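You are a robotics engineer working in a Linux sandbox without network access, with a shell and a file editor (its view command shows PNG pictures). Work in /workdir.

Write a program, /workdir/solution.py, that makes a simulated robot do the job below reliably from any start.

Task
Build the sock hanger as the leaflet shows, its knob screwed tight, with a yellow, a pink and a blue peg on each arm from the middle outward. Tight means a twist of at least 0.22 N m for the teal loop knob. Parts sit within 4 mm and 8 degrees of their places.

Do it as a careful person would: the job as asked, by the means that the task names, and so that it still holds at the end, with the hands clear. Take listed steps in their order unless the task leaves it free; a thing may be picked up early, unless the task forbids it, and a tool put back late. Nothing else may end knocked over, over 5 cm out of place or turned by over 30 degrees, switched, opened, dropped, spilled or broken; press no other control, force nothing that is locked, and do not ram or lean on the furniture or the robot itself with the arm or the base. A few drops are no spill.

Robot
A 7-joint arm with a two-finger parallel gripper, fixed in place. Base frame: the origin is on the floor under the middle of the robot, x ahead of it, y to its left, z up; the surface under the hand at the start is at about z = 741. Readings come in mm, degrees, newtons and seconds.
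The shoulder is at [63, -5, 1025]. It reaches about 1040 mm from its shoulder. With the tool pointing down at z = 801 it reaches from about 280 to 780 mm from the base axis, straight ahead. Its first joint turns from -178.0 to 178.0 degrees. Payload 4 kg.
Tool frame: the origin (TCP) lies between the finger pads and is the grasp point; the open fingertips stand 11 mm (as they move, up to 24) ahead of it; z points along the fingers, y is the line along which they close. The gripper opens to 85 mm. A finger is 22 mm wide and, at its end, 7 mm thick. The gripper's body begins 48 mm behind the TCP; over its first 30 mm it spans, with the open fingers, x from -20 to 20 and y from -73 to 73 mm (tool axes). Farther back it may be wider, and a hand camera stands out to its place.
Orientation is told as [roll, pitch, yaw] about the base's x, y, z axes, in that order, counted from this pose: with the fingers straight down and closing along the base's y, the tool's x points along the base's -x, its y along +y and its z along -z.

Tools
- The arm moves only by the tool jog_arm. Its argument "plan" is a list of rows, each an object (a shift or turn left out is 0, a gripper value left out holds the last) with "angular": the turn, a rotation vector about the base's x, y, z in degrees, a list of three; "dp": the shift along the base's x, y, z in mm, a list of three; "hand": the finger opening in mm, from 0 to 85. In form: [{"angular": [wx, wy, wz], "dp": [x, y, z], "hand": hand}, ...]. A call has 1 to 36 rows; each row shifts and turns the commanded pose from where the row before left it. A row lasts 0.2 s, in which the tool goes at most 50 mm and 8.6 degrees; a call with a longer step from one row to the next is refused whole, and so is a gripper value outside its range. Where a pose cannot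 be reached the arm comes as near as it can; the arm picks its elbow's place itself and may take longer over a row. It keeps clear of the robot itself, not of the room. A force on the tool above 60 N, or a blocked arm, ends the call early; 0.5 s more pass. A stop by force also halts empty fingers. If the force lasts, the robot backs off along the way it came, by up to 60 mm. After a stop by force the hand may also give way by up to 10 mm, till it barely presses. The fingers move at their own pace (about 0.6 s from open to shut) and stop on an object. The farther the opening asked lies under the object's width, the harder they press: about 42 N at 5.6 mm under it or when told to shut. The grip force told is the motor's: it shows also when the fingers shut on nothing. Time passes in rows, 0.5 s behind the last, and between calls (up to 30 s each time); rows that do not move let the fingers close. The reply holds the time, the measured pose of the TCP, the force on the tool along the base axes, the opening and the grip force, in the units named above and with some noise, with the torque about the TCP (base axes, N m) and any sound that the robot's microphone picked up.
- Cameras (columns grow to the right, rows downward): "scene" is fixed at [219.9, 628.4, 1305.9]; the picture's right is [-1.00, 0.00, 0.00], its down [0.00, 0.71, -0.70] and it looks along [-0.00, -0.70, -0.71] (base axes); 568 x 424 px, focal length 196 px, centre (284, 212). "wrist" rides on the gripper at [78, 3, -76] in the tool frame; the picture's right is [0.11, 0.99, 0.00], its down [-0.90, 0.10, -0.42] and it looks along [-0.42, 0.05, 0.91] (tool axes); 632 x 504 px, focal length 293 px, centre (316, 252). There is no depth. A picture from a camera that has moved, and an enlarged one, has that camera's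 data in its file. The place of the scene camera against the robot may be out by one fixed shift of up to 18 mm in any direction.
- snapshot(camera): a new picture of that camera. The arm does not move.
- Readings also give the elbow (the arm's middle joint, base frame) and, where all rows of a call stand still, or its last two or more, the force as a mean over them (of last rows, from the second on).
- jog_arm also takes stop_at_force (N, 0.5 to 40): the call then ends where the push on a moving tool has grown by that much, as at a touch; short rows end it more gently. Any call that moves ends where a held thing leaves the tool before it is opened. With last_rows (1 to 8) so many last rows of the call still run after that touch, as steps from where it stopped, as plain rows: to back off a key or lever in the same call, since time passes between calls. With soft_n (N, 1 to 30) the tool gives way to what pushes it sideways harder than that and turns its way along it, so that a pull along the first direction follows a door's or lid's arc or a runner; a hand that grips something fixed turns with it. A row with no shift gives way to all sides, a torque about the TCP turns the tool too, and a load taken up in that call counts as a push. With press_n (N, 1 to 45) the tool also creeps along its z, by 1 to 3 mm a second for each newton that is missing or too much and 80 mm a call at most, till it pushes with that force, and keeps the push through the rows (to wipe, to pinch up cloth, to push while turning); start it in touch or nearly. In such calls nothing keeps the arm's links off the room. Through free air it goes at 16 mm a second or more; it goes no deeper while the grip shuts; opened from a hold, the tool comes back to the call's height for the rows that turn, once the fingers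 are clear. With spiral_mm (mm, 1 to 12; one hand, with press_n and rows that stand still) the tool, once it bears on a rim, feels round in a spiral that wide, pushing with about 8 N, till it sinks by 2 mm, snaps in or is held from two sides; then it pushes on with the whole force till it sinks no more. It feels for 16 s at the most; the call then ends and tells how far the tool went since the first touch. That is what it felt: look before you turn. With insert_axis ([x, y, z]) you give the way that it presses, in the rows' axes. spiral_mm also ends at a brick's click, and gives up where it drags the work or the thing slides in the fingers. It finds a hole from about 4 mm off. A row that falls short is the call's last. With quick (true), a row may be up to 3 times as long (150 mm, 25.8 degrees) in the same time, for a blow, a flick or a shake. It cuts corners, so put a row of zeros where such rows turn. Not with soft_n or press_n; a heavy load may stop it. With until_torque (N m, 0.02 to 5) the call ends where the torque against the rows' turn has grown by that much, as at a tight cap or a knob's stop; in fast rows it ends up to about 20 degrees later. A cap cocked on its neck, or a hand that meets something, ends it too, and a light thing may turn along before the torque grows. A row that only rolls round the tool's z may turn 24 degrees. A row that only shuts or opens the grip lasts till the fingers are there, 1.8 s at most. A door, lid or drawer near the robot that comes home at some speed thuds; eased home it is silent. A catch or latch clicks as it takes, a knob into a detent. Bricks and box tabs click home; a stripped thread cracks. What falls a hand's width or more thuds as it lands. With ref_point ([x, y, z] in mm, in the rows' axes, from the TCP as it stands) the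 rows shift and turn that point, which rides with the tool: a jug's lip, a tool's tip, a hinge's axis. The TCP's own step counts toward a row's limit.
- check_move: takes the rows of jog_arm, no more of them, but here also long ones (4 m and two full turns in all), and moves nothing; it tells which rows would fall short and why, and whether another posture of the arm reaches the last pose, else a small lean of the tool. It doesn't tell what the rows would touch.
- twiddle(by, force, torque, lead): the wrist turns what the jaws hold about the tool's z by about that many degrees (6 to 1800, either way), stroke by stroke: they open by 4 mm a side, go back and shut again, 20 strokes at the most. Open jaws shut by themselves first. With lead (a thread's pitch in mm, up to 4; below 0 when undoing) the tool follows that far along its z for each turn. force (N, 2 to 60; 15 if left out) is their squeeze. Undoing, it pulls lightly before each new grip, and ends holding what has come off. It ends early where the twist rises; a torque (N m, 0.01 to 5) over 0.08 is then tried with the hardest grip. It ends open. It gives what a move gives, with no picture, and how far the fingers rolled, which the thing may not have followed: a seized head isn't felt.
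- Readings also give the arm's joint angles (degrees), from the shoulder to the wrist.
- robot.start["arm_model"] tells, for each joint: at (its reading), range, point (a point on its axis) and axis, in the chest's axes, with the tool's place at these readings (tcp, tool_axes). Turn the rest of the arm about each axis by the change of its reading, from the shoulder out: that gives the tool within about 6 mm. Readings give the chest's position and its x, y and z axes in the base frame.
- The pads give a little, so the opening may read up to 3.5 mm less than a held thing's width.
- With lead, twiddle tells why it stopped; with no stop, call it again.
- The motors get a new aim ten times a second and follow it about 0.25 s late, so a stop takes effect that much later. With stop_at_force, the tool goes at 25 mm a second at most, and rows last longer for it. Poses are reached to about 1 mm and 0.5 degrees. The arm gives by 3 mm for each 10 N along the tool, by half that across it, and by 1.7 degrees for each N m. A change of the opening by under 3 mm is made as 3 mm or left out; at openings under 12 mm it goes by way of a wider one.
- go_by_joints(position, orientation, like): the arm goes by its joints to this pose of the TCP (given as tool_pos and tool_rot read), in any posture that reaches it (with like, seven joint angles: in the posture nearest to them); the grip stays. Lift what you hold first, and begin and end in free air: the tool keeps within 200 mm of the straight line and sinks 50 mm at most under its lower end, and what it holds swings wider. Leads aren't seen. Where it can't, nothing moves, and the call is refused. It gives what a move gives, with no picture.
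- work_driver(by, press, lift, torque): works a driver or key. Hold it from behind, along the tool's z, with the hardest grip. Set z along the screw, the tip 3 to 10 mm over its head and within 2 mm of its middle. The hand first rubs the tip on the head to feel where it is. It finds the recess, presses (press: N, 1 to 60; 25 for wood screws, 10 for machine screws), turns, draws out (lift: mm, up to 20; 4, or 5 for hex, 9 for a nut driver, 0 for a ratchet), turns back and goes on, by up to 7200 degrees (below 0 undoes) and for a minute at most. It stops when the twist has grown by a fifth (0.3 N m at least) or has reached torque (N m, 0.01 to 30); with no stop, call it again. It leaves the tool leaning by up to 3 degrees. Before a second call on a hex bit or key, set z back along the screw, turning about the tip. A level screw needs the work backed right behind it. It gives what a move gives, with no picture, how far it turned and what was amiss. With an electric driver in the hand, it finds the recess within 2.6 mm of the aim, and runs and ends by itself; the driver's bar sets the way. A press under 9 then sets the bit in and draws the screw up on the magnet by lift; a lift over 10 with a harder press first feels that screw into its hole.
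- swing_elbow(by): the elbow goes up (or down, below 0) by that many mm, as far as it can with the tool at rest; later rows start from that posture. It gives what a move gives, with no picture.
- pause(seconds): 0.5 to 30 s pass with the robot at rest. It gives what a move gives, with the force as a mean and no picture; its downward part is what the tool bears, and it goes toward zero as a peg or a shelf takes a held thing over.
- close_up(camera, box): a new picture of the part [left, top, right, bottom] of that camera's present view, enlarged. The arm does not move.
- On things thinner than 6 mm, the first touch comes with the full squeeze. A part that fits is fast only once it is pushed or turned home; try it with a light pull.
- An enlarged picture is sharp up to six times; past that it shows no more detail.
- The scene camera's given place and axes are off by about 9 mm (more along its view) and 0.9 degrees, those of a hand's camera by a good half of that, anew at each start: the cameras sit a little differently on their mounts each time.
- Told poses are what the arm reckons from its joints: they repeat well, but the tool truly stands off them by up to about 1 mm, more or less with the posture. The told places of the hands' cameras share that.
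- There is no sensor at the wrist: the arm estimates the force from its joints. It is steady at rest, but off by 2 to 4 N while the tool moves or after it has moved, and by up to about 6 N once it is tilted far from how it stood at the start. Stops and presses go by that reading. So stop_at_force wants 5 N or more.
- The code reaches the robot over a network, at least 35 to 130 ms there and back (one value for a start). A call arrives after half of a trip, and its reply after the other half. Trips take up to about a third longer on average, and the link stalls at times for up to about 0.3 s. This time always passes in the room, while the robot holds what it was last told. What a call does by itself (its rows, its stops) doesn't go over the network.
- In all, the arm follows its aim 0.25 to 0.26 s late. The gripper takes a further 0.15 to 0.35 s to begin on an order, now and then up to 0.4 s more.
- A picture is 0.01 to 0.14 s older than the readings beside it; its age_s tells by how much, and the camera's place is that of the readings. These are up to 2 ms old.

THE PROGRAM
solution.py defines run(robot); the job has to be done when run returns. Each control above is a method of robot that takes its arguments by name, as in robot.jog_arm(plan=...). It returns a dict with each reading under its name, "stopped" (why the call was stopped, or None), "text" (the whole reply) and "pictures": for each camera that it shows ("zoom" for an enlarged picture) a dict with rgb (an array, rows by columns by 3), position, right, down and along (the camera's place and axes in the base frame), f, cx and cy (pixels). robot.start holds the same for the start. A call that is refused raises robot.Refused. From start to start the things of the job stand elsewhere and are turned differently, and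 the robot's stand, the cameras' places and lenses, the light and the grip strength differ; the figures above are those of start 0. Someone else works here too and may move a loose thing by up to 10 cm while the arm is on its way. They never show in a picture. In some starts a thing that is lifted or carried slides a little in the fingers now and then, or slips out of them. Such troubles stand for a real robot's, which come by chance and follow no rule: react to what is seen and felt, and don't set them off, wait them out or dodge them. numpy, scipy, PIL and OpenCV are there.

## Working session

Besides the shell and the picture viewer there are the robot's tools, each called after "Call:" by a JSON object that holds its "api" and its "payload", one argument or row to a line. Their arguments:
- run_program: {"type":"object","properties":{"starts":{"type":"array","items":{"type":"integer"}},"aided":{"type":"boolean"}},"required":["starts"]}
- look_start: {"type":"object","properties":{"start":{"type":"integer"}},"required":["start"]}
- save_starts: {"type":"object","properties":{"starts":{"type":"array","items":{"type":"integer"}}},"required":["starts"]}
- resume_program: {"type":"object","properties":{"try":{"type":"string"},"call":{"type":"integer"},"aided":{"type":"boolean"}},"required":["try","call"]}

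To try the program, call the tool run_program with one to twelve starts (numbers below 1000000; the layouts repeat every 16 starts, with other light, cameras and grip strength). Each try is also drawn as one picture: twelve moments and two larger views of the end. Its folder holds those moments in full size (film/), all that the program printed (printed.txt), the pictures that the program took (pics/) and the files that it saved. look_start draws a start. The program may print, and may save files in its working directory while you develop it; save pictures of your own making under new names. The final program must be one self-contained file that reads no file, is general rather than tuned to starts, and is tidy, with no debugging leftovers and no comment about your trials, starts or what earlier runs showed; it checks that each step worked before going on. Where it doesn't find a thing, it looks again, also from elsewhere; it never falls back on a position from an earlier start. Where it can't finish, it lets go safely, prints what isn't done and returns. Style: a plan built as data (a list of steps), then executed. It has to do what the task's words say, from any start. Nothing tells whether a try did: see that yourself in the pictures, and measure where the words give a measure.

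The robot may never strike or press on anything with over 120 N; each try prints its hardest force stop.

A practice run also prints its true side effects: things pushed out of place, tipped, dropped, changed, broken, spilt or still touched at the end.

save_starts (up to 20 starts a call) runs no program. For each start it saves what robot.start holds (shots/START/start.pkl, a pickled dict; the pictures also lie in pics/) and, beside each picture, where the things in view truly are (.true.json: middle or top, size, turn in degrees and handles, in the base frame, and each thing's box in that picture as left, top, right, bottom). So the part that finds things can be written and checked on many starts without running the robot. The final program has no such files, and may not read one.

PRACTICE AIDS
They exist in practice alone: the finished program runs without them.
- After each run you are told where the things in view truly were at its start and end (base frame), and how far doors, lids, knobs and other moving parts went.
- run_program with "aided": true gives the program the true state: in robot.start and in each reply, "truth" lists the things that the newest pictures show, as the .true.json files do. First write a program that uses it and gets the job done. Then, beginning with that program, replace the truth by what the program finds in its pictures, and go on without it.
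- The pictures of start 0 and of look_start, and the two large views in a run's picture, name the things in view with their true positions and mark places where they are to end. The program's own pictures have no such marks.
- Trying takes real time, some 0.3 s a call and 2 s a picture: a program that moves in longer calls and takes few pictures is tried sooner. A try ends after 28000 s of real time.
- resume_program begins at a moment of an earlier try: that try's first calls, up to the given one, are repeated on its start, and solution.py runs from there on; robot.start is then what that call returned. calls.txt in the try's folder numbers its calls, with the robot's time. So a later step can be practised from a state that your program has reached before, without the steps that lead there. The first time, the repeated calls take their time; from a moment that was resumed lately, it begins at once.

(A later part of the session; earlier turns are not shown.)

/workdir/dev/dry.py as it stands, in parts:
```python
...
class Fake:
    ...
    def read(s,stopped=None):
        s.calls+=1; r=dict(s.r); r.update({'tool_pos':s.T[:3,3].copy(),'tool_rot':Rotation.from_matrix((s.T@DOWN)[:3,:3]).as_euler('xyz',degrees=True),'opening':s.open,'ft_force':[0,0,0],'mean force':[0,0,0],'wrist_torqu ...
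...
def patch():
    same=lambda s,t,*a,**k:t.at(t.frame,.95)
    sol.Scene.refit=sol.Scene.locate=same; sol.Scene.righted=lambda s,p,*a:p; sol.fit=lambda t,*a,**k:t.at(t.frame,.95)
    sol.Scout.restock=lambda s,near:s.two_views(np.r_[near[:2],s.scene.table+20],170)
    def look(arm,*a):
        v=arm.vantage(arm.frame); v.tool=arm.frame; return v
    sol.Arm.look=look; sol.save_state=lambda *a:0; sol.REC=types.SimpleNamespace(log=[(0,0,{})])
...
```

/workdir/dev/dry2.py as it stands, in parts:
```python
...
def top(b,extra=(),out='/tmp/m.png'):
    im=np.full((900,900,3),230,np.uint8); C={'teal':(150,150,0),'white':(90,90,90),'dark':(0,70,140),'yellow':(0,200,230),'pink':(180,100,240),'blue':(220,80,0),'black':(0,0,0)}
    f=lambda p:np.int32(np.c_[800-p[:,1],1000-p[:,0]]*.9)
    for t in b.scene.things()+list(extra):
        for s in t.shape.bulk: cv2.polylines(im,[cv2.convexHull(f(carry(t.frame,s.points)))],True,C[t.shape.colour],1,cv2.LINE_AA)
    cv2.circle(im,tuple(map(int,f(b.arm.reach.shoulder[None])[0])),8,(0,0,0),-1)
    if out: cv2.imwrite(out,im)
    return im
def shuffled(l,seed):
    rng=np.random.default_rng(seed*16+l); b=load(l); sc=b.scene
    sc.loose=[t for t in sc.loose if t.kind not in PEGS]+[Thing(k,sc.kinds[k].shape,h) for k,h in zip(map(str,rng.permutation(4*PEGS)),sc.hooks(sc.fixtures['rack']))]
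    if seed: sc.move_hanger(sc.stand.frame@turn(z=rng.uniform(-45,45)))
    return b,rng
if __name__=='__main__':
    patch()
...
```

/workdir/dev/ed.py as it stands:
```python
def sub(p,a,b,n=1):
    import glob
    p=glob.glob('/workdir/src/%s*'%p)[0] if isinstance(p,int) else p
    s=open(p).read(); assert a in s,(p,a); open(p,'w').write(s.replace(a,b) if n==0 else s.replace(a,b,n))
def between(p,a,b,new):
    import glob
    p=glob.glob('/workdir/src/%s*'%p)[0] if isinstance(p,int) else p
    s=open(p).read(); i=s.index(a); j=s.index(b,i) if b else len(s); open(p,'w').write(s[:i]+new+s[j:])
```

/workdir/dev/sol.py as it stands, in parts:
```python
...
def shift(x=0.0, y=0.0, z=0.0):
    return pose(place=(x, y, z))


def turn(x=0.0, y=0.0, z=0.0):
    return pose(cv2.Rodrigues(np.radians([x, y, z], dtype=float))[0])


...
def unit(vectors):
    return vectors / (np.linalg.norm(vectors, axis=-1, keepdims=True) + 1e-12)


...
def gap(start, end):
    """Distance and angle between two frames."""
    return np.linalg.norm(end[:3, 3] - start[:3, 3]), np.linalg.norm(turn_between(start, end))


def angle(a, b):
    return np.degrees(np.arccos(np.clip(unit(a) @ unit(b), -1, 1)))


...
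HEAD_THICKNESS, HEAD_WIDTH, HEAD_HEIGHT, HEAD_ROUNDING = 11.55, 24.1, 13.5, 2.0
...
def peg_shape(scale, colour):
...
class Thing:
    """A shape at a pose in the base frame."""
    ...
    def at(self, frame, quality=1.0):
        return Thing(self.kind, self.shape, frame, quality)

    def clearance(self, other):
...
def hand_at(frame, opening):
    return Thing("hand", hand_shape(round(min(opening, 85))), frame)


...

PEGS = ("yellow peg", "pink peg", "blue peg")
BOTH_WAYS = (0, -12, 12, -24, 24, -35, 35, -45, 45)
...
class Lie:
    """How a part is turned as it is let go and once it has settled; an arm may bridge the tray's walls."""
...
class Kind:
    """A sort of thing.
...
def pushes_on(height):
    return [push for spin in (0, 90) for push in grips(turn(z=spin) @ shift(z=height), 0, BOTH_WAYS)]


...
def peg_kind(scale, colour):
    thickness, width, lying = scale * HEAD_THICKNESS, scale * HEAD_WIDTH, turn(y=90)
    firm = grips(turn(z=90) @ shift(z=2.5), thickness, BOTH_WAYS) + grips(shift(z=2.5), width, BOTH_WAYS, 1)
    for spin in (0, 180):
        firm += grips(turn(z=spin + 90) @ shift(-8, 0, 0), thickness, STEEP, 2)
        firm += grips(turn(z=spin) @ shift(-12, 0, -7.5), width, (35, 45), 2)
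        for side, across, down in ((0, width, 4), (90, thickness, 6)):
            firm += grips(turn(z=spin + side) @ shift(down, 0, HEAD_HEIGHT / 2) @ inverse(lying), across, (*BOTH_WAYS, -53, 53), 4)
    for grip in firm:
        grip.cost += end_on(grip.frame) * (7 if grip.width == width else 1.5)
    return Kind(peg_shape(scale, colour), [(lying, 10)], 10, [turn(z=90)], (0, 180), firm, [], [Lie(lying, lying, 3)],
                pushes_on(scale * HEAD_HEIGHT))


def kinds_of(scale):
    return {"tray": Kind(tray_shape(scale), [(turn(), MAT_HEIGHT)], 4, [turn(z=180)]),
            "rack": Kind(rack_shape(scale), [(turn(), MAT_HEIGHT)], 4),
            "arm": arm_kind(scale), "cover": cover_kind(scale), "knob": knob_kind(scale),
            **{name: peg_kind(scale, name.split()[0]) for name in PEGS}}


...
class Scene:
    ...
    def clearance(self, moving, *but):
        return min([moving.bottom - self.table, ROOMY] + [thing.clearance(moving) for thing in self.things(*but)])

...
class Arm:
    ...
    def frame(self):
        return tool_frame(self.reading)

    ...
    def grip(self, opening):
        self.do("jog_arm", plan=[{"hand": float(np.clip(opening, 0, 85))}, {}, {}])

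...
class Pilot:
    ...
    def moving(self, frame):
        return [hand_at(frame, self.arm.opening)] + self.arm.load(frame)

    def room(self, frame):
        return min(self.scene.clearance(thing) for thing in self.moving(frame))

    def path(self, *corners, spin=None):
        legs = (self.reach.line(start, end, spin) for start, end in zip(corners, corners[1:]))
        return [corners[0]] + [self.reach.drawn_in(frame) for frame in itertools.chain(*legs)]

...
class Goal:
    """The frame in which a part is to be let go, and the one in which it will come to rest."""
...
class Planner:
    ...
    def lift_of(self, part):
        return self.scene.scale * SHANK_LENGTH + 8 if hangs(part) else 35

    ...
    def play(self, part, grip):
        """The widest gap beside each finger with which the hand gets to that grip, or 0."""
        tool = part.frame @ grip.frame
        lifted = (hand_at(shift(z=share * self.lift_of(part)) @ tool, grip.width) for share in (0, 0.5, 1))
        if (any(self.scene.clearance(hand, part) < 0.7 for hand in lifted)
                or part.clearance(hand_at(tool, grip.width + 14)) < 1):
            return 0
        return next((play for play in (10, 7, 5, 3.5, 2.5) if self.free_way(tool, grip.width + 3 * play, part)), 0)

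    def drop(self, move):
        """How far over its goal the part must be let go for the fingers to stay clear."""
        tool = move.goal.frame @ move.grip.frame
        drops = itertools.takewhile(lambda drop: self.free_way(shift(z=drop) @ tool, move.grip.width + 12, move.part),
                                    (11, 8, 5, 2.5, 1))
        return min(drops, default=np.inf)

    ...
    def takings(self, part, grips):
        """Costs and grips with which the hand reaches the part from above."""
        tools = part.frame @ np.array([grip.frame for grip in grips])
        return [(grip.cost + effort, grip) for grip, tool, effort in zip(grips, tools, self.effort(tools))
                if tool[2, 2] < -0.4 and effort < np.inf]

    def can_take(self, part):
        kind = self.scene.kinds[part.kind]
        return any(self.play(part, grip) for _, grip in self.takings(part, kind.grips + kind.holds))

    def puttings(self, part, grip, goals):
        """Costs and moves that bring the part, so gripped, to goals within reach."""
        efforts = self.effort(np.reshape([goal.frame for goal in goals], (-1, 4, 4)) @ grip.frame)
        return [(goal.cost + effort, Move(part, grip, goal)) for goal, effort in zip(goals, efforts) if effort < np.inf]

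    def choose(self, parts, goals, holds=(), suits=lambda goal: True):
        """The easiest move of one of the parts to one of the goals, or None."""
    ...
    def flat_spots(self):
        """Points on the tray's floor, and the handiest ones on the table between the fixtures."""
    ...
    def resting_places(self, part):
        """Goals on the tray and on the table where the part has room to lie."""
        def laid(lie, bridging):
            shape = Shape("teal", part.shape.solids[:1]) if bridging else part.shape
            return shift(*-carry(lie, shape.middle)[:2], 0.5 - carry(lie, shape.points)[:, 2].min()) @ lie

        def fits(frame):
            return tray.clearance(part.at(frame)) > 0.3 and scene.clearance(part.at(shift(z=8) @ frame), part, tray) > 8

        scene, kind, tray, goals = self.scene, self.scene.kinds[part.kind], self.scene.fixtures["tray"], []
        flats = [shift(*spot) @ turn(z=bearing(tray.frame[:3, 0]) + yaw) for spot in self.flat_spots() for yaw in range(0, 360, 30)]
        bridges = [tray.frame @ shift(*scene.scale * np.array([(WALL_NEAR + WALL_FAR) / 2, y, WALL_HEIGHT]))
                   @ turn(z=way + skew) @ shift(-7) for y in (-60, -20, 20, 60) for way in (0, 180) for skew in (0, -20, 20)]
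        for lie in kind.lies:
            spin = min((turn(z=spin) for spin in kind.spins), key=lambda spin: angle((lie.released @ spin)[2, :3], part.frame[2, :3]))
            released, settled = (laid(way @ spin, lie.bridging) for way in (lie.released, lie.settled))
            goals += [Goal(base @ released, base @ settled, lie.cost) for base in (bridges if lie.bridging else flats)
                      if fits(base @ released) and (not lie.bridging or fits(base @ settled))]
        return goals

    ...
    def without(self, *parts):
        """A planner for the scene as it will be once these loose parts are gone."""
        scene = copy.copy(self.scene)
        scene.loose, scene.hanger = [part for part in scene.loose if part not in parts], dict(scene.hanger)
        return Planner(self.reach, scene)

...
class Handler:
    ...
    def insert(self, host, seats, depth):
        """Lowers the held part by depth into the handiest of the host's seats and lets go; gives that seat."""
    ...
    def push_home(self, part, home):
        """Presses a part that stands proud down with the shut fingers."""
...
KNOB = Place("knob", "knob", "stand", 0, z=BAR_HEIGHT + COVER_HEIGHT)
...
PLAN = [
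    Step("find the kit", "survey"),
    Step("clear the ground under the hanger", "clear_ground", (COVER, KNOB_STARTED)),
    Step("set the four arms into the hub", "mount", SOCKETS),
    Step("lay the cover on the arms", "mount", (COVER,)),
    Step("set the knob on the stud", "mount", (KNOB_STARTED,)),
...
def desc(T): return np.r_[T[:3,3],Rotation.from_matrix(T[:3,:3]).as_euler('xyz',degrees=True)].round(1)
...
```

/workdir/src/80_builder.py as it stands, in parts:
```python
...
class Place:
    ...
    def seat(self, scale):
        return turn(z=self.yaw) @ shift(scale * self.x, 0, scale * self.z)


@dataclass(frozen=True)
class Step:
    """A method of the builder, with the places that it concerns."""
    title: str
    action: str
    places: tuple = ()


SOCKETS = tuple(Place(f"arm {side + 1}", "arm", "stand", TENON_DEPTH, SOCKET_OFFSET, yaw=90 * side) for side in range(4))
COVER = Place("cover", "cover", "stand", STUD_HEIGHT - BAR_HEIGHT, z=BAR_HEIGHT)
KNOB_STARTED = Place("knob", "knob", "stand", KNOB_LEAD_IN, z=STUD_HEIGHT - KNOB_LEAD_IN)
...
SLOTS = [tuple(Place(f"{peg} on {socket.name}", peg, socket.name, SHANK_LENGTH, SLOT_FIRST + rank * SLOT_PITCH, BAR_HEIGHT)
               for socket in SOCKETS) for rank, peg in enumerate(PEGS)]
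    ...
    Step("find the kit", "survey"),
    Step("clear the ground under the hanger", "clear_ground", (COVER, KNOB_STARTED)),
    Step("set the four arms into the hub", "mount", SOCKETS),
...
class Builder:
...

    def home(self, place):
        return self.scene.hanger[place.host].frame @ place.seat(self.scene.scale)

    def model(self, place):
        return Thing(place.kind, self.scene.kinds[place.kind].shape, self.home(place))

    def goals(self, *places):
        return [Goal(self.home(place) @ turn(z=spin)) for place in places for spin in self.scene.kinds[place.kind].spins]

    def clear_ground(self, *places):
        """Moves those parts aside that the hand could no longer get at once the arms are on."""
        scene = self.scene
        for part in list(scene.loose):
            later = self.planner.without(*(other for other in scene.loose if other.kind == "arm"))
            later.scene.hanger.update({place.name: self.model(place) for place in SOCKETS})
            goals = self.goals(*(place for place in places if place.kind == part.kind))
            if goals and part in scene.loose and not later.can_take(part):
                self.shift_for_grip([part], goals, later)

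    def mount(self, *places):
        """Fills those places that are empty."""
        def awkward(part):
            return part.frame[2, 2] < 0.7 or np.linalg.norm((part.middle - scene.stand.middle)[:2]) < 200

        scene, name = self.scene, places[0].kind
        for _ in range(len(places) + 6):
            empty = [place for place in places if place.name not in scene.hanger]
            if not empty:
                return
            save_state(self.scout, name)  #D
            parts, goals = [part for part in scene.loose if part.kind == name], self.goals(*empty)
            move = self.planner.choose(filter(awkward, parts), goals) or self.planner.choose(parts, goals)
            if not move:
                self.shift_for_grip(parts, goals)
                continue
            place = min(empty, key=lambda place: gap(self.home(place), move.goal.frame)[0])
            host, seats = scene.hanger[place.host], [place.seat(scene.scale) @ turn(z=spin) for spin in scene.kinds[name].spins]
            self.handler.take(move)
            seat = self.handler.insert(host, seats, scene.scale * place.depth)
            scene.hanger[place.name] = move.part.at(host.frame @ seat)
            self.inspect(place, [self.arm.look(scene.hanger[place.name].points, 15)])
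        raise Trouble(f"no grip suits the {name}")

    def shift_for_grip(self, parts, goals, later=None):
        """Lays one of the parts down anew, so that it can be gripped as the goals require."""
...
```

View /tmp/m.png

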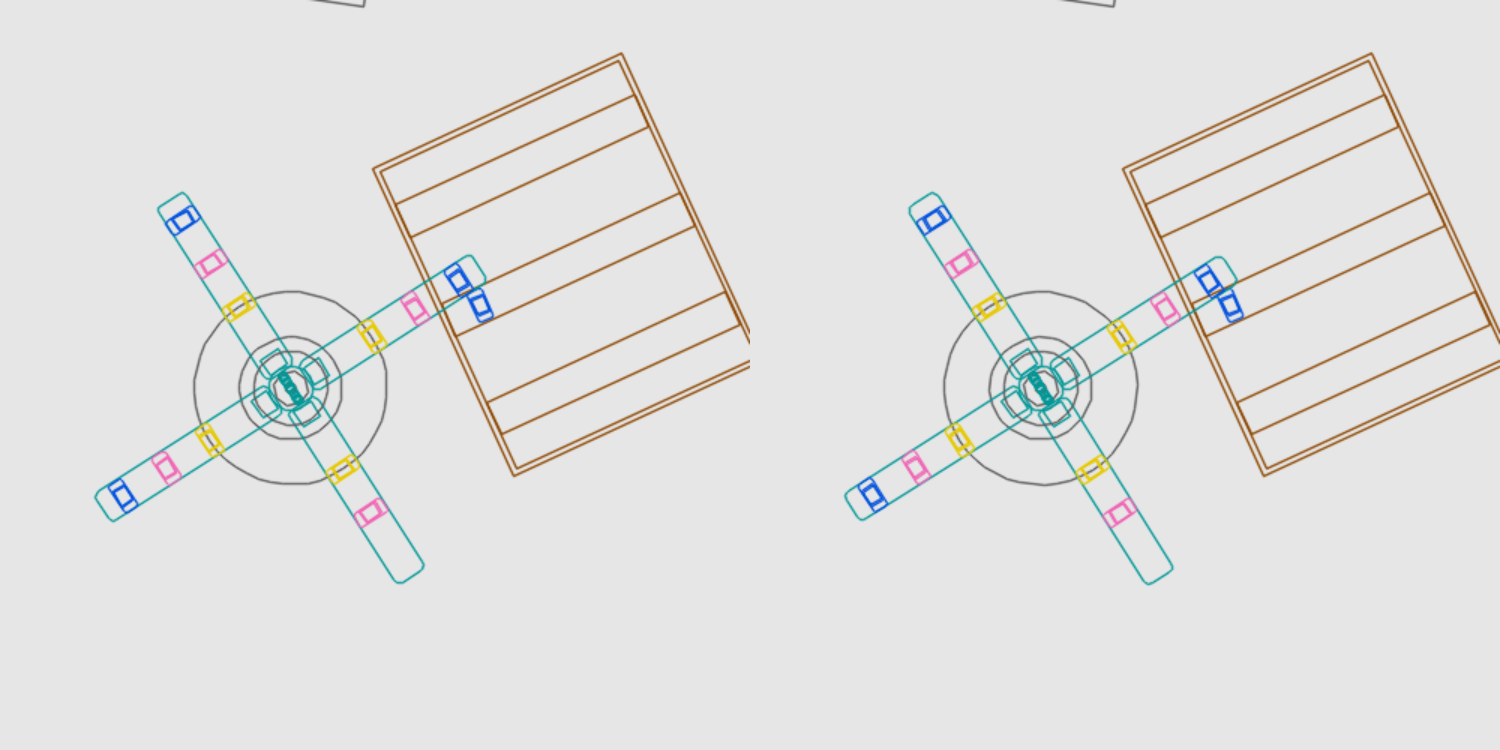

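```bash
cd /workdir && python3 - <<'E'
import sys; sys.path.insert(0,'dev')
from ed import *
sub(80,'''        return turn(z=self.yaw) @ shift(scale * self.x, 0, scale * self.z)
''','''        return turn(z=self.yaw) @ shift(scale * self.x, 0, scale * self.z)

    def home(self, scene):
        return scene.hanger[self.host].frame @ self.seat(scene.scale)

    def model(self, scene):
        return Thing(self.kind, scene.kinds[self.kind].shape, self.home(scene))


def goals_at(places, scene):
    return [Goal(place.home(scene) @ turn(z=spin)) for place in places for spin in scene.kinds[place.kind].spins]
''')
between(80,'    def home(self, place):','    def mount(','''    def foresee(self, filled):
        """A planner for the scene as it will be once these places are filled."""
        later = self.planner.without(*(part for part in self.scene.loose if any(part.kind == place.kind for place in filled)))
        for place in filled:
            later.scene.hanger[place.name] = place.model(later.scene)
        return later

    def clear_ground(self, *places):
        """Moves those parts aside that the growing hanger would keep the hand from."""
        for part in list(self.scene.loose):
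            own = [place for place in places if place.kind == part.kind]
            later = self.foresee(places[:places.index(own[0])])
            if part in self.scene.loose and not later.can_take(part) and self.planner.can_take(part):
                self.shift_for_grip([part], goals_at(own, later.scene), later)

''')
s=open('src/80_builder.py').read()
s=s.replace('self.home(place)','place.home(self.scene)').replace('self.model(place)','place.model(scene)').replace('self.goals(*empty)','goals_at(empty, scene)')
s=s.replace('gap(place.home(self.scene), move','gap(place.home(scene), move').replace('push_home(part, place.home(self.scene))','push_home(part, place.home(scene))').replace('.frame = place.home(self.scene)','.frame = place.home(scene)')
s=s.replace('''Step("clear the ground under the hanger", "clear_ground", (COVER, KNOB_STARTED))''','''Step("clear the ground under the hanger", "clear_ground", (*SOCKETS, COVER, KNOB_STARTED, *itertools.chain(*SLOTS)))''')
open('src/80_builder.py','w').write(s)
between(65,'        tool = part.frame @ grip.frame\n        lifted','        return next((play','''        scene, tool = self.scene, part.frame @ grip.frame
        lifts = [shift(z=share * self.lift_of(part)) for share in (0, 0.5, 1)]
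        if (any(scene.clearance(hand_at(lift @ tool, grip.width), part) < 0.7 for lift in lifts)
                or any(scene.clearance(part.at(lift @ part.frame), part, *scene.fixtures.values()) < -1.5 for lift in lifts[1:])
                or part.clearance(hand_at(tool, grip.width + 14)) < 1):
            return 0
''')
E
(OMP_NUM_THREADS=1 timeout 560 python3 dev/dry2.py 0 10 6 > /tmp/a.txt 2>&1 & sleep 2; OMP_NUM_THREADS=1 timeout 555 python3 dev/dry2.py 6 12 9 13 > /tmp/b.txt 2>&1; wait); cat /tmp/a.txt /tmp/b.txt | sed -E 's/ [a-z]\(0\.[0-9],p10,s0\.[0-9]\)//g; s/!Trying again to/!/g' | cut -c1-330
```

```text
6/0 FAIL the part is out of the hand's reach 48s short 0 ! clear the ground under the hanger, as the part is out of the hand's reach. ! clear the ground under the hanger, as the part is out of the hand's reach. ! clear the ground under the hanger, as the part is out of the hand's reach. ! clear the ground under the hanger, as th
6/1 ok 17s short 0 a(2.0,p10,s0.0) k(1.0,p10,s0.0) b(1.3,p10,s0.0)
6/2 FAIL the part is out of the hand's reach 49s short 0 ! clear the ground under the hanger, as the part is out of the hand's reach. ! clear the ground under the hanger, as the part is out of the hand's reach. ! clear the ground under the hanger, as the part is out of the hand's reach. ! clear the ground under the hanger, as th
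6/3 ok 16s short 0 a(2.1,p10,s0.0) k(1.0,p10,s0.0) p(9.0,p10,s0.5) b(1.0,p10,s0.0)
6/4 ok 14s short 0 a(2.0,p10,s0.0) k(1.0,p10,s0.0) y(1.6,p10,s0.0)
6/5 ok 17s short 0 a(2.1,p10,s0.0) k(1.0,p10,s0.0) b(0.1,p7,s0.3)
6/6 ok 15s short 0 a(2.1,p10,s0.0) k(1.0,p10,s0.0) y(1.3,p10,s0.0)
6/7 ok 16s short 0 a(2.0,p10,s0.0) k(1.0,p10,s0.0) p(1.3,p10,s0.0)
6/8 ok 14s short 0 a(2.1,p10,s0.0) k(1.0,p10,s0.0) p(1.3,p10,s0.0)
6/9 ok 15s short 0 a(2.1,p10,s0.0) k(1.0,p10,s0.0) y(9.0,p10,s0.5)
9/6 ok 21s short 0 a(0.1,p3.5,s0.0) a(2.6,p10,s0.0) DOWN[478 538 768   0   0 -16] p(1.3,p10,s0.0)
13/6 ok 14s short 0 a(0.3,p2.5,s0.0) DOWN[461 544 785   0   0   7] DOWN[461 544 785   0   0   7] p(1.3,p10,s0.0) b(1.3,p10,s0.0) b(1.3,p10,s0.0)
9/7 ok 19s short 0 a(0.1,p3.5,s0.0) a(2.6,p10,s0.0) DOWN[478 538 768   0   0 -16]
13/7 ok 10s short 0 a(0.3,p2.5,s0.0) y(1.3,p10,s0.0) y(1.1,p10,s0.0) p(1.1,p10,s0.0) p(1.3,p10,s0.0) b(1.3,p10,s0.0)
9/8 ok 21s short 0 a(0.1,p3.5,s0.0) a(2.6,p10,s0.0) DOWN[478 538 768   0   0 -16]
13/8 ok 14s short 0 a(0.3,p2.5,s0.0) DOWN[461 544 785   0   0   7] DOWN[461 544 785   0   0   7] p(1.3,p10,s0.0) b(1.3,p10,s0.0)
9/9 ok 19s short 0 a(0.1,p3.5,s0.0) a(2.6,p10,s0.0) DOWN[478 538 768   0   0 -16]
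13/9 ok 10s short 0 a(0.3,p2.5,s0.0) y(1.1,p10,s0.0) p(1.3,p10,s0.0) p(1.3,p10,s0.0) b(1.0,p10,s0.0) b(1.3,p10,s0.0)
9/10 ok 21s short 0 a(0.1,p3.5,s0.0) a(2.6,p10,s0.0) DOWN[478 538 768   0   0 -16] p(1.6,p10,s0.0)
13/10 ok 12s short 0 a(1.4,p2.5,s0.0) DOWN[461 544 785   0   0   7] y(1.1,p10,s0.0) p(8.3,p10,s0.0) b(1.3,p10,s0.0) b(8.3,p10,s0.0)
9/11 ok 17s short 0 a(0.1,p3.5,s0.0) a(2.6,p10,s0.0) DOWN[478 538 768   0   0 -16] y(1.3,p10,s0.0)
13/11 ok 11s short 0 a(0.3,p2.5,s0.0) DOWN[461 544 785   0   0   7] y(1.1,p10,s0.0) y(1.1,p10,s0.0) p(1.3,p10,s0.0) b(1.3,p10,s0.0)
```

```bash
cd /workdir && cat > dev/t36.py <<'E'
from dry2 import *
patch(); b,rng=shuffled(6,0); sc=b.scene; P=b.planner; places=PLAN[1].places
for part in sc.loose:
    own=[p for p in places if p.kind==part.kind]; later=b.foresee(places[:places.index(own[0])])
    if not later.can_take(part):
        print(part.kind,desc(part.frame)); stops=P.resting_places(part); print(len(stops),'stops',[s.round() for s in P.flat_spots()])
        goals=goals_at(own,later.scene); L=later.without(part)
        n=0
        for c,g in P.takings(part,sc.kinds[part.kind].grips):
            pl=P.play(part,g); pu=P.puttings(part,g,stops); ds=[P.drop(m) for _,m in pu[:20]]
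            print(desc(g.frame),round(g.width),round(c,1),'play',pl,len(pu),min(ds,default=None))
        print([bool(L.choose([part.at(s.settled)],goals)) for s in stops].count(True))
E
python3 dev/t36.py
```

```text
blue peg [440.54  -0.27 796.07  -0.     0.16 -65.21]
69 stops [array([542., 270., 730.]), array([562., 190., 730.]), array([582., 350., 730.]), array([502., 330., 730.]), array([462., 270., 730.]), array([392., 470., 740.]), array([379., 529., 740.]), array([365., 587., 740.]), array([493., 494., 740.]), array([480., 553., 740.]), array([466., 611., 740.])]
[   0.     0.    26.5 -180.     0.   -90. ] 11 0.2 play 10 24 inf
[  0.    0.   26.5 180.    0.   90. ] 11 0.0 play 10 24 inf
[   0.      2.7    28.26 -180.    -12.    -90.  ] 11 0.6 play 10 27 inf
[  0.     2.7   28.26 180.    12.    90.  ] 11 0.1 play 10 27 inf
[  -0.     -2.7    28.26 -180.     12.    -90.  ] 11 0.9 play 10 27 inf
[ -0.    -2.7   28.26 180.   -12.    90.  ] 11 0.9 play 10 27 inf
[   0.      5.29   28.9  -180.    -24.    -90.  ] 11 2.4 play 10 25 inf
[  0.     5.29  28.9  180.    24.    90.  ] 11 0.3 play 10 25 inf
[   0.      7.46   28.47 -180.    -35.    -90.  ] 11 2.8 play 10 25 inf
[  0.     7.46  28.47 180.    35.    90.  ] 11 0.6 play 10 25 inf
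[   0.      9.19   27.25 -180.    -45.    -90.  ] 11 3.3 play 10 27 inf
[  0.     9.19  27.25 180.    45.    90.  ] 11 1.0 play 10 27 inf
[  0.     0.    26.14 180.     0.   180.  ] 24 1.0 play 10 16 inf
[  0.     0.    26.14 180.     0.    -0.  ] 24 1.0 play 10 24 inf
[  2.63   0.    27.91 180.   -12.   180.  ] 24 1.1 play 10 0 None
[  2.63   0.    27.91 180.    12.     0.  ] 24 1.1 play 10 0 None
[ -2.63   0.    27.91 180.    12.   180.  ] 24 1.1 play 0 19 inf
[ -2.63   0.    27.91 180.   -12.    -0.  ] 24 1.1 play 10 27 inf
[  5.14   0.    28.57 180.   -24.   180.  ] 24 8.3 play 10 0 None
[  5.14   0.    28.57 180.    24.     0.  ] 24 1.3 play 10 0 None
[ -5.14   0.    28.57 180.    24.   180.  ] 24 1.3 play 0 21 inf
[ -5.14   0.    28.57 180.   -24.    -0.  ] 24 8.3 play 10 29 inf
[  7.25   0.    28.18 180.   -35.   180.  ] 24 8.7 play 10 0 None
[  7.25   0.    28.18 180.    35.     0.  ] 24 1.6 play 10 0 None
[ -7.25   0.    28.18 180.    35.   180.  ] 24 1.6 play 0 27 11
[ -7.25   0.    28.18 180.   -35.    -0.  ] 24 8.7 play 0 32 inf
[  8.94   0.    27.   180.   -45.   180.  ] 24 9.2 play 10 0 None
[  8.94   0.    27.   180.    45.     0.  ] 24 2.0 play 0 0 None
[ -8.94   0.    27.   180.    45.   180.  ] 24 2.0 play 0 35 11
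[ -8.94   0.    27.   180.   -45.    -0.  ] 24 9.4 play 0 37 inf
[-19.25   0.    18.18 180.    35.   180.  ] 24 2.6 play 0 29 1
[-19.25   0.    18.18 180.   -35.    -0.  ] 24 9.8 play 0 33 inf
[-20.94   0.    17.   180.    45.   180.  ] 24 3.0 play 0 36 1
[-20.94   0.    17.   180.   -45.    -0.  ] 24 10.5 play 0 37 11
[-22.07   0.    11.89 180.    66.   180.  ] 24 4.3 play 0 51 1
[-21.68   0.    14.   180.    55.   180.  ] 24 4.6 play 0 44 1
[-21.68   0.    14.   180.   -55.    -0.  ] 24 12.5 play 0 45 1
[-20.5    0.    15.69 180.    45.   180.  ] 24 5.0 play 0 36 1
[-20.5    0.    15.69 180.   -45.    -0.  ] 24 12.5 play 0 37 11
[-19.01   0.    16.85 180.    37.   180.  ] 24 5.4 play 0 31 1
[-19.01   0.    16.85 180.   -37.    -0.  ] 24 12.6 play 0 35 inf
[  0.    15.46  25.97 180.    35.    90.  ] 11 2.6 play 0 25 inf
[   0.     15.46   25.97 -180.    -35.    -90.  ] 11 4.8 play 0 25 inf
[  0.    17.19  24.75 180.    45.    90.  ] 11 3.0 play 0 26 inf
[   0.     17.19   24.75 -180.    -45.    -90.  ] 11 5.3 play 0 26 inf
[  0.    18.38  23.23 180.    53.    90.  ] 11 3.8 play 0 26 inf
[   0.     18.38   23.23 -180.    -53.    -90.  ] 11 6.0 play 0 26 inf
[ 19.25  -0.    18.18 180.    35.    -0.  ] 24 2.6 play 0 0 None
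[ 19.25  -0.    18.18 180.   -35.   180.  ] 24 9.8 play 0 0 None
[ 20.94  -0.    17.   180.    45.    -0.  ] 24 3.0 play 0 0 None
[ 20.94  -0.    17.   180.   -45.   180.  ] 24 10.2 play 0 0 None
[ 22.07  -0.    11.89 180.    66.    -0.  ] 24 4.3 play 0 0 None
[  22.07   -0.     11.89 -180.    -66.    180.  ] 24 4.6 play 0 0 None
[ 21.68  -0.    14.   180.    55.    -0.  ] 24 4.6 play 0 0 None
[  21.68   -0.     14.   -180.    -55.    180.  ] 24 11.9 play 0 0 None
[ 20.5   -0.    15.69 180.    45.    -0.  ] 24 5.0 play 0 0 None
[ 20.5   -0.    15.69 180.   -45.   180.  ] 24 12.2 play 0 0 None
[ 19.01  -0.    16.85 180.    37.    -0.  ] 24 5.4 play 0 0 None
[ 19.01  -0.    16.85 180.   -37.   180.  ] 24 12.6 play 0 0 None
[  0.    19.97  14.21 180.    55.    90.  ] 11 5.3 play 0 25 inf
[   0.     19.97   14.21 -180.    -55.    -90.  ] 11 7.5 play 0 25 inf
[  0.    18.75  15.94 180.    45.    90.  ] 11 5.0 play 0 25 inf
[   0.     18.75   15.94 -180.    -45.    -90.  ] 11 7.3 play 0 25 inf
[  0.    17.23  17.13 180.    37.    90.  ] 11 5.4 play 0 25 inf
[   0.     17.23   17.13 -180.    -37.    -90.  ] 11 7.6 play 0 25 inf
52
```

```bash
cd /workdir && python3 - <<'E'
import sys; sys.path.insert(0,'dev')
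from ed import *
between(15,'    return Kind(peg_shape(','def kinds_of','''    lies = [Lie(lie, lie, 3) for way in (-1, 1) for lie in (turn(y=90 * way), turn(x=82 * way))]
    return Kind(peg_shape(scale, colour), [(lying, 10)], 10, [turn(z=90)], (0, 180), firm, [], lies, pushes_on(scale * HEAD_HEIGHT))


''')
sub(65,"key=lambda spin: angle((lie.released @ spin)[2, :3], part.frame[2, :3]))","key=lambda spin: round(angle((lie.released @ spin)[2, :3], part.frame[2, :3]) / 9))")
E
(OMP_NUM_THREADS=1 timeout 560 python3 dev/dry2.py 0 1 6 > /tmp/a.txt 2>&1 & sleep 2; OMP_NUM_THREADS=1 timeout 555 python3 dev/dry2.py 2 3 6 > /tmp/b.txt 2>&1; wait); cat /tmp/a.txt /tmp/b.txt | sed -E 's/ [a-z]\(0\.[0-9],p10,s0\.[0-9]\)//g; s/!Trying again to/!/g' | cut -c1-330
```

```text
6/0 ok 18s short 0 DOWN[586 333 742  82   0  13] a(2.0,p10,s0.0) k(1.0,p10,s0.0) b(2.6,p10,s0.0)
6/2 ok 20s short 0 DOWN[586 333 742  82   0  13] a(2.0,p10,s0.0) k(1.0,p10,s0.0) b(2.6,p10,s0.0)
```

```bash
cd /workdir && cat > dev/dry3.py <<'E'
from dry2 import *
def toss(b,rng,part,lie,far=100,around=None):
    sc=b.scene
    for _ in range(300):
        xy=(part.middle if around is None else around)[:2]+rng.uniform(30,far)*unit(rng.normal(size=2))
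        R=turn(z=rng.uniform(0,360))@lie; t=part.at(shift(*xy,0)@R@shift(*-part.shape.middle)); t.frame=shift(z=sc.table-t.bottom)@t.frame
        for z in (0.2,10.5*sc.scale,37*sc.scale):
            u=t.at(shift(z=z)@t.frame)
            if sc.clearance(u,part)>0 and (z<20 or part.kind=='arm'): part.frame=u.frame; return
if __name__=='__main__':
    patch(); mode=sys.argv[1]
    for seed in range(int(sys.argv[2]),int(sys.argv[3])):
        for l in map(int,sys.argv[4:] or range(16)):
            b,rng=shuffled(l,seed); sc=b.scene; kind={'a':'arm','u':'arm','k':'knob','c':'cover','p':'yellow peg'}[mode]
            ps=[t for t in sc.loose if t.kind==kind]; part=ps[rng.integers(len(ps))]
            lie={'a':[turn(y=9),turn(x=90),turn(x=-90)],'u':[turn(x=180)],'k':[turn(y=90)@turn(z=rng.uniform(0,180))],'c':[turn()],'p':[turn(y=90)]}[mode]
            steps=PLAN[1:3] if kind=='arm' else PLAN[1:5]
            if mode=='p':
                later=b.foresee((*SOCKETS,COVER,KNOB)); sc.loose,sc.hanger=later.scene.loose,later.scene.hanger; steps=PLAN[6:7]
            toss(b,rng,part,lie[rng.integers(len(lie))],150 if mode=='p' else 100); p0=desc(part.frame).round()
            if play(b,steps,tag='%s %d/%d %s'%(mode,l,seed,p0))!='ok': top(b,out='/tmp/f_%s%d_%d.png'%(mode,l,seed))
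E
cat > dev/show.sh <<'E'
cat /tmp/a.txt /tmp/b.txt | sed -E 's/ [a-z]\([01]\.[0-9],p10,s0\.[0-9]\)//g; s/!Trying again to[^,]*, as/!/g; s/ +/ /g' | cut -c1-${1:-230}
E
(OMP_NUM_THREADS=1 timeout 560 python3 dev/dry3.py a 1 3 > /tmp/a.txt 2>&1 & sleep 2; OMP_NUM_THREADS=1 timeout 555 python3 dev/dry3.py u 1 2 > /tmp/b.txt 2>&1; wait); sh dev/show.sh
```

```text
a 0/1 [568. 451. 801. 0. 9. 59.] ok 4s short 0
a 1/1 [504. 400. 770. 90. -0. -60.] ok 2s short 0
a 2/1 [ 601. 544. 764. 90. 0. -162.] ok 4s short 0 a(1.3,p2.5,s0.1) a(3.7,p10,s0.0) DOWN[501 638 778 0 0 16]
a 3/1 [ 487. 701. 796. -90. 0. -137.] ok 3s short 0
a 4/1 [530. 387. 799. -90. 0. 26.] ok 5s short 0 a(1.4,p2.5,s0.0) DOWN[584 127 774 0 9 115]
a 5/1 [431. 489. 799. -90. 0. -53.] ok 3s short 0
a 6/1 [440. 662. 753. 0. 9. 172.] ok 2s short 0 a(2.0,p10,s0.0)
a 7/1 [342. 659. 751. -90. 0. -21.] ok 2s short 0 a(6.0,p10,s0.5) a(0.0,p3.5,s0.0)
a 8/1 [ 638. 466. 773. -90. 0. -143.] ok 4s short 0 a(0.3,p3.5,s0.0) a(2.8,p10,s0.0) DOWN[459 553 787 0 0 -28]
a 9/1 [ 657. 722. 744. -90. 0. -145.] ok 2s short 0 a(2.6,p10,s0.0) a(0.1,p3.5,s0.0)
a 10/1 [ 572. 480. 763. 90. 0. -135.] ok 6s short 0 a(2.6,p10,s0.0) DOWN[480 445 776 0 0 16] DOWN[ 620 480 786 55 0 -164]
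a 11/1 [ 549. 691. 791. -90. 0. -144.] ok 6s short 0 DOWN[620 428 757 131 -90 0] a(2.3,p10,s0.0) a(3.5,p10,s0.0) DOWN[476 543 778 0 0 11]
a 12/1 [655. 381. 805. 0. 9. 171.] ok 2s short 0
a 13/1 [506. 761. 772. 90. 0. -96.] ok 5s short 0 DOWN[461 544 785 0 0 7] a(2.4,p10,s0.0) DOWN[ 587 699 793 40 0 -153]
a 14/1 [435. 415. 789. 90. 0. 34.] ok 4s short 0 a(2.1,p10,s0.8) a(3.0,p10,s0.1) DOWN[544 534 776 0 0 156]
a 15/1 [536. 549. 800. 0. 9. 161.] ok 3s short 0 a(3.5,p10,s0.0) DOWN[489 651 776 0 0 -3]
a 0/2 [518. 340. 763. -90. 0. 84.] ok 3s short 0
a 1/2 [401. 461. 798. -90. 0. 26.] ok 2s short 0
a 2/2 [409. 767. 790. 90. 0. -27.] ok 5s short 0 a(1.3,p2.5,s0.1) a(4.1,p10,s0.5) DOWN[430 150 765 0 9 -4]
a 3/2 [ 534. 456. 770. -90. 0. -153.] ok 3s short 0
a 4/2 [589. 441. 810. 0. 9. 99.] ok 4s short 0 a(1.4,p2.5,s0.0) DOWN[522 548 786 0 0 -5]
a 5/2 [558. 623. 763. -90. 0. 111.] ok 4s short 0 a(1.3,p3.5,s0.0) DOWN[464 453 796 -55 0 -6]
a 6/2 [ 406. 696. 753. 90. 0. -119.] ok 6s short 0 DOWN[586 333 742 82 0 13] a(2.0,p10,s0.0)
a 7/2 [419. 460. 762. -90. 0. -70.] ok 6s short 0 DOWN[ 509 418 786 -55 0 -172]
a 8/2 [637. 686. 773. 90. 0. 179.] ok 5s short 0 a(0.1,p2.5,s0.0) a(2.0,p2.5,s0.7) DOWN[ 604 527 798 55 0 -168] a(2.8,p10,s0.0) DOWN[459 553 787 0 0 -28]
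a 9/2 [541. 580. 781. 90. 0. -50.] FAIL the part is out of the hand's reach 12s short 0 ! the part is out of the hand's reach. ! the part is out of the hand's reach. ! the part is out of the hand's reach. ! the part is out of the 
a 10/2 [534. 718. 773. 0. 9. -64.] ok 9s short 0 DOWN[494 188 757 94 90 0] a(0.1,p7,s0.0) a(2.3,p10,s0.0) DOWN[ 619 484 776 0 0 -164]
a 11/2 [561. 615. 764. 90. -0. 116.] ok 6s short 0 a(4.3,p10,s0.0) DOWN[486 518 778 0 0 31] DOWN[ 623 230 753 90 0 -169] a(5.0,p10,s0.7)
a 12/2 [583. 581. 794. -90. 0. -56.] ok 11s short 0 DOWN[ 567 203 762 90 60 -177] a(0.0,p7,s0.1) DOWN[571 406 793 -55 0 -17] a(3.1,p10,s0.0)
a 13/2 [ 540. 487. 762. 90. 0. -170.] ok 3s short 0 a(1.5,p3.5,s0.0) a(0.3,p2.5,s0.0) DOWN[461 544 785 0 0 7]
a 14/2 [428. 488. 789. 90. 0. 24.] ok 7s short 0 a(3.0,p10,s0.1) DOWN[624 200 764 0 9 176]
a 15/2 [649. 697. 762. -90. 0. 156.] FAIL the part is out of the hand's reach 7s short 0 ! the part is out of the hand's reach. ! the part is out of the hand's reach. ! the part is out of the hand's reach. ! the part is out of the
u 0/1 [531. 342. 762. 180. 0. 108.] ok 106s short 0 DOWN[ 667 321 752 -180 0 -133] a(2.0,p10,s0.0) DOWN[520 421 763 90 0 77] a(2.8,p10,s0.4)
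u 1/1 [400. 426. 797. 180. 0. -1.] ok 14s short 0 a(4.4,p10,s0.0) DOWN[473 483 785 0 0 17] DOWN[ 765 62 760 -90 0 -153] a(2.8,p10,s0.0)
u 2/1 [419. 622. 789. 180. 0. -33.] ok 67s short 0 a(4.3,p2.5,s0.1) DOWN[448 430 753 180 0 -4] a(3.7,p10,s0.0) DOWN[501 638 778 0 0 16] DOWN[417 312 754 90 0 26] a(2.8,p5,s0.8)
u 3/1 [ 496. 615. 768. 180. 0. -103.] ok 30s short 0 DOWN[486 297 760 90 0 45] a(2.1,p10,s1.0) DOWN[ 546 597 791 40 0 -145]
u 4/1 [533. 382. 772. 180. 0. 26.] FAIL there is no clear way for the hand 20s short 0 a(1.4,p2.5,s0.0) a(2.0,p10,s0.0) DOWN[489 194 761 180 0 -5] ! there is no clear way for the hand. DOWN[605 568 772 -90 0 -95] ! there is no cle
u 5/1 [534. 505. 772. 180. 0. 67.] ok 5s short 0 DOWN[ 782 244 763 -90 0 -126] a(5.3,p10,s0.0)
u 6/1 [259. 605. 778. 180. 0. 18.] ok 5s short 0 a(2.0,p10,s0.0) DOWN[ 457 508 777 55 0 -147]
u 7/1 [340. 654. 750. 180. 0. -21.] ok 181s short 0 a(0.0,p3.5,s0.0) DOWN[570 207 751 180 0 -82] DOWN[ 451 583 761 -90 0 -112] a(2.8,p10,s0.0)
```

```bash
cd /workdir && python3 -c "
import cv2,numpy as np
cv2.imwrite('/tmp/m.png',np.hstack([cv2.imread('/tmp/f_%s.png'%n)[100:900,0:640] for n in ('a9_2','a15_2','u4_1')]))"; grep "^u 4" /tmp/b.txt | cut -c1-700
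```

```text
u 4/1 [533. 382. 772. 180.   0.  26.] FAIL there is no clear way for the hand 20s short 0 a(0.3,p10,s0.0) a(1.4,p2.5,s0.0) a(0.3,p10,s0.1) a(2.0,p10,s0.0) DOWN[489 194 761 180   0  -5] !Trying again to set the four arms into the hub, as there is no clear way for the hand. DOWN[605 568 772 -90   0 -95] !Trying again to set the four arms into the hub, as there is no clear way for the hand. DOWN[605 568 772 -90   0 -95] !Trying again to set the four arms into the hub, as there is no clear way for the hand. DOWN[605 568 772 -90   0 -95] !Trying again to set the four arms into the hub, as there is no clear way for the hand. DOWN[605 568 772 -90   0 -95] !Trying again to set the four arms into the
```

View /tmp/m.png

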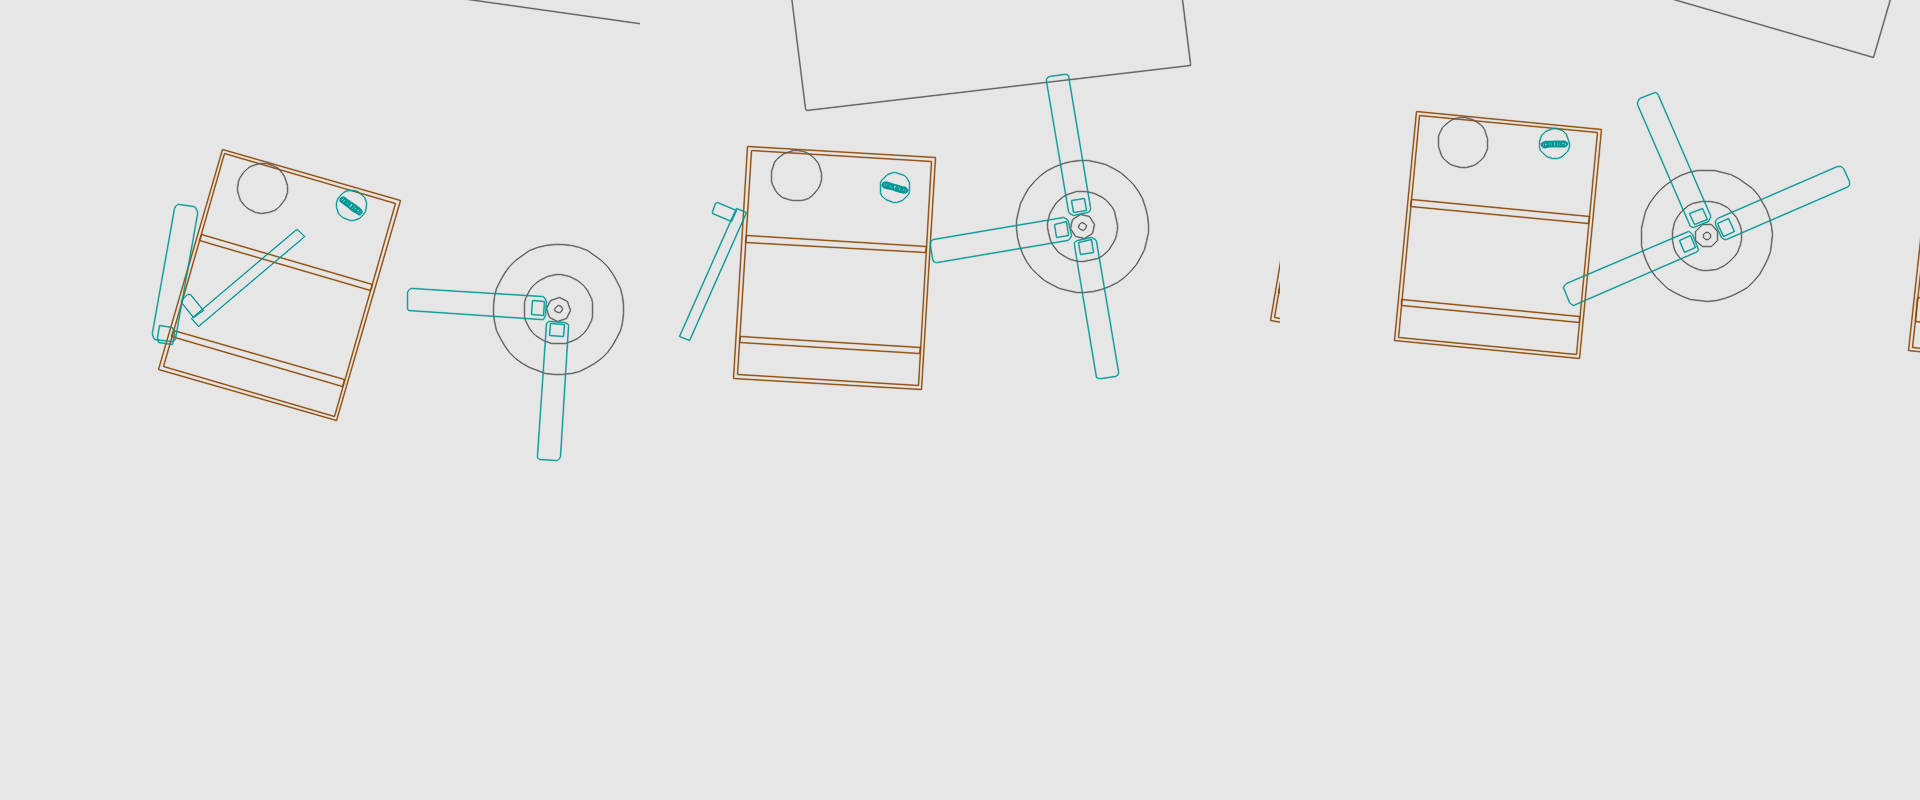

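```bash
cd /workdir && cat > dev/t37.py <<'E'
from dry3 import *
patch(); b,rng=shuffled(4,1); sc=b.scene
ps=[t for t in sc.loose if t.kind=='arm']; part=ps[rng.integers(len(ps))]; rng.uniform(0,180); rng.integers(1)
toss(b,rng,part,turn(x=180)); print(desc(part.frame))
sol.note=lambda *a:0
import traceback
try: b.mount(*SOCKETS)
except Trouble: traceback.print_exc(); top(b,b.pilot.moving(b.arm.frame)); print(desc(b.arm.frame),b.pilot.room(b.arm.frame))
E
python3 dev/t37.py 2>&1 | grep -v "^    "
```

```text
Traceback (most recent call last):
  File "/workdir/dev/t37.py", line 7, in <module>
  File "/workdir/dev/sol.py", line 2001, in mount
  File "/workdir/dev/sol.py", line 2017, in shift_for_grip
  File "/workdir/dev/sol.py", line 1845, in set_down
  File "/workdir/dev/sol.py", line 1304, in travel
  File "/workdir/dev/sol.py", line 1288, in hover
  File "/workdir/dev/sol.py", line 1284, in rise
  File "/workdir/dev/sol.py", line 1268, in climb
  File "/workdir/dev/sol.py", line 1257, in safest
sol.Trouble: there is no clear way for the hand
[532.54 381.55 771.52 180.     0.    26.4 ]
[ 528.45  389.78  834.26 -180.     45.    116.4 ] 5.54125653960331
```

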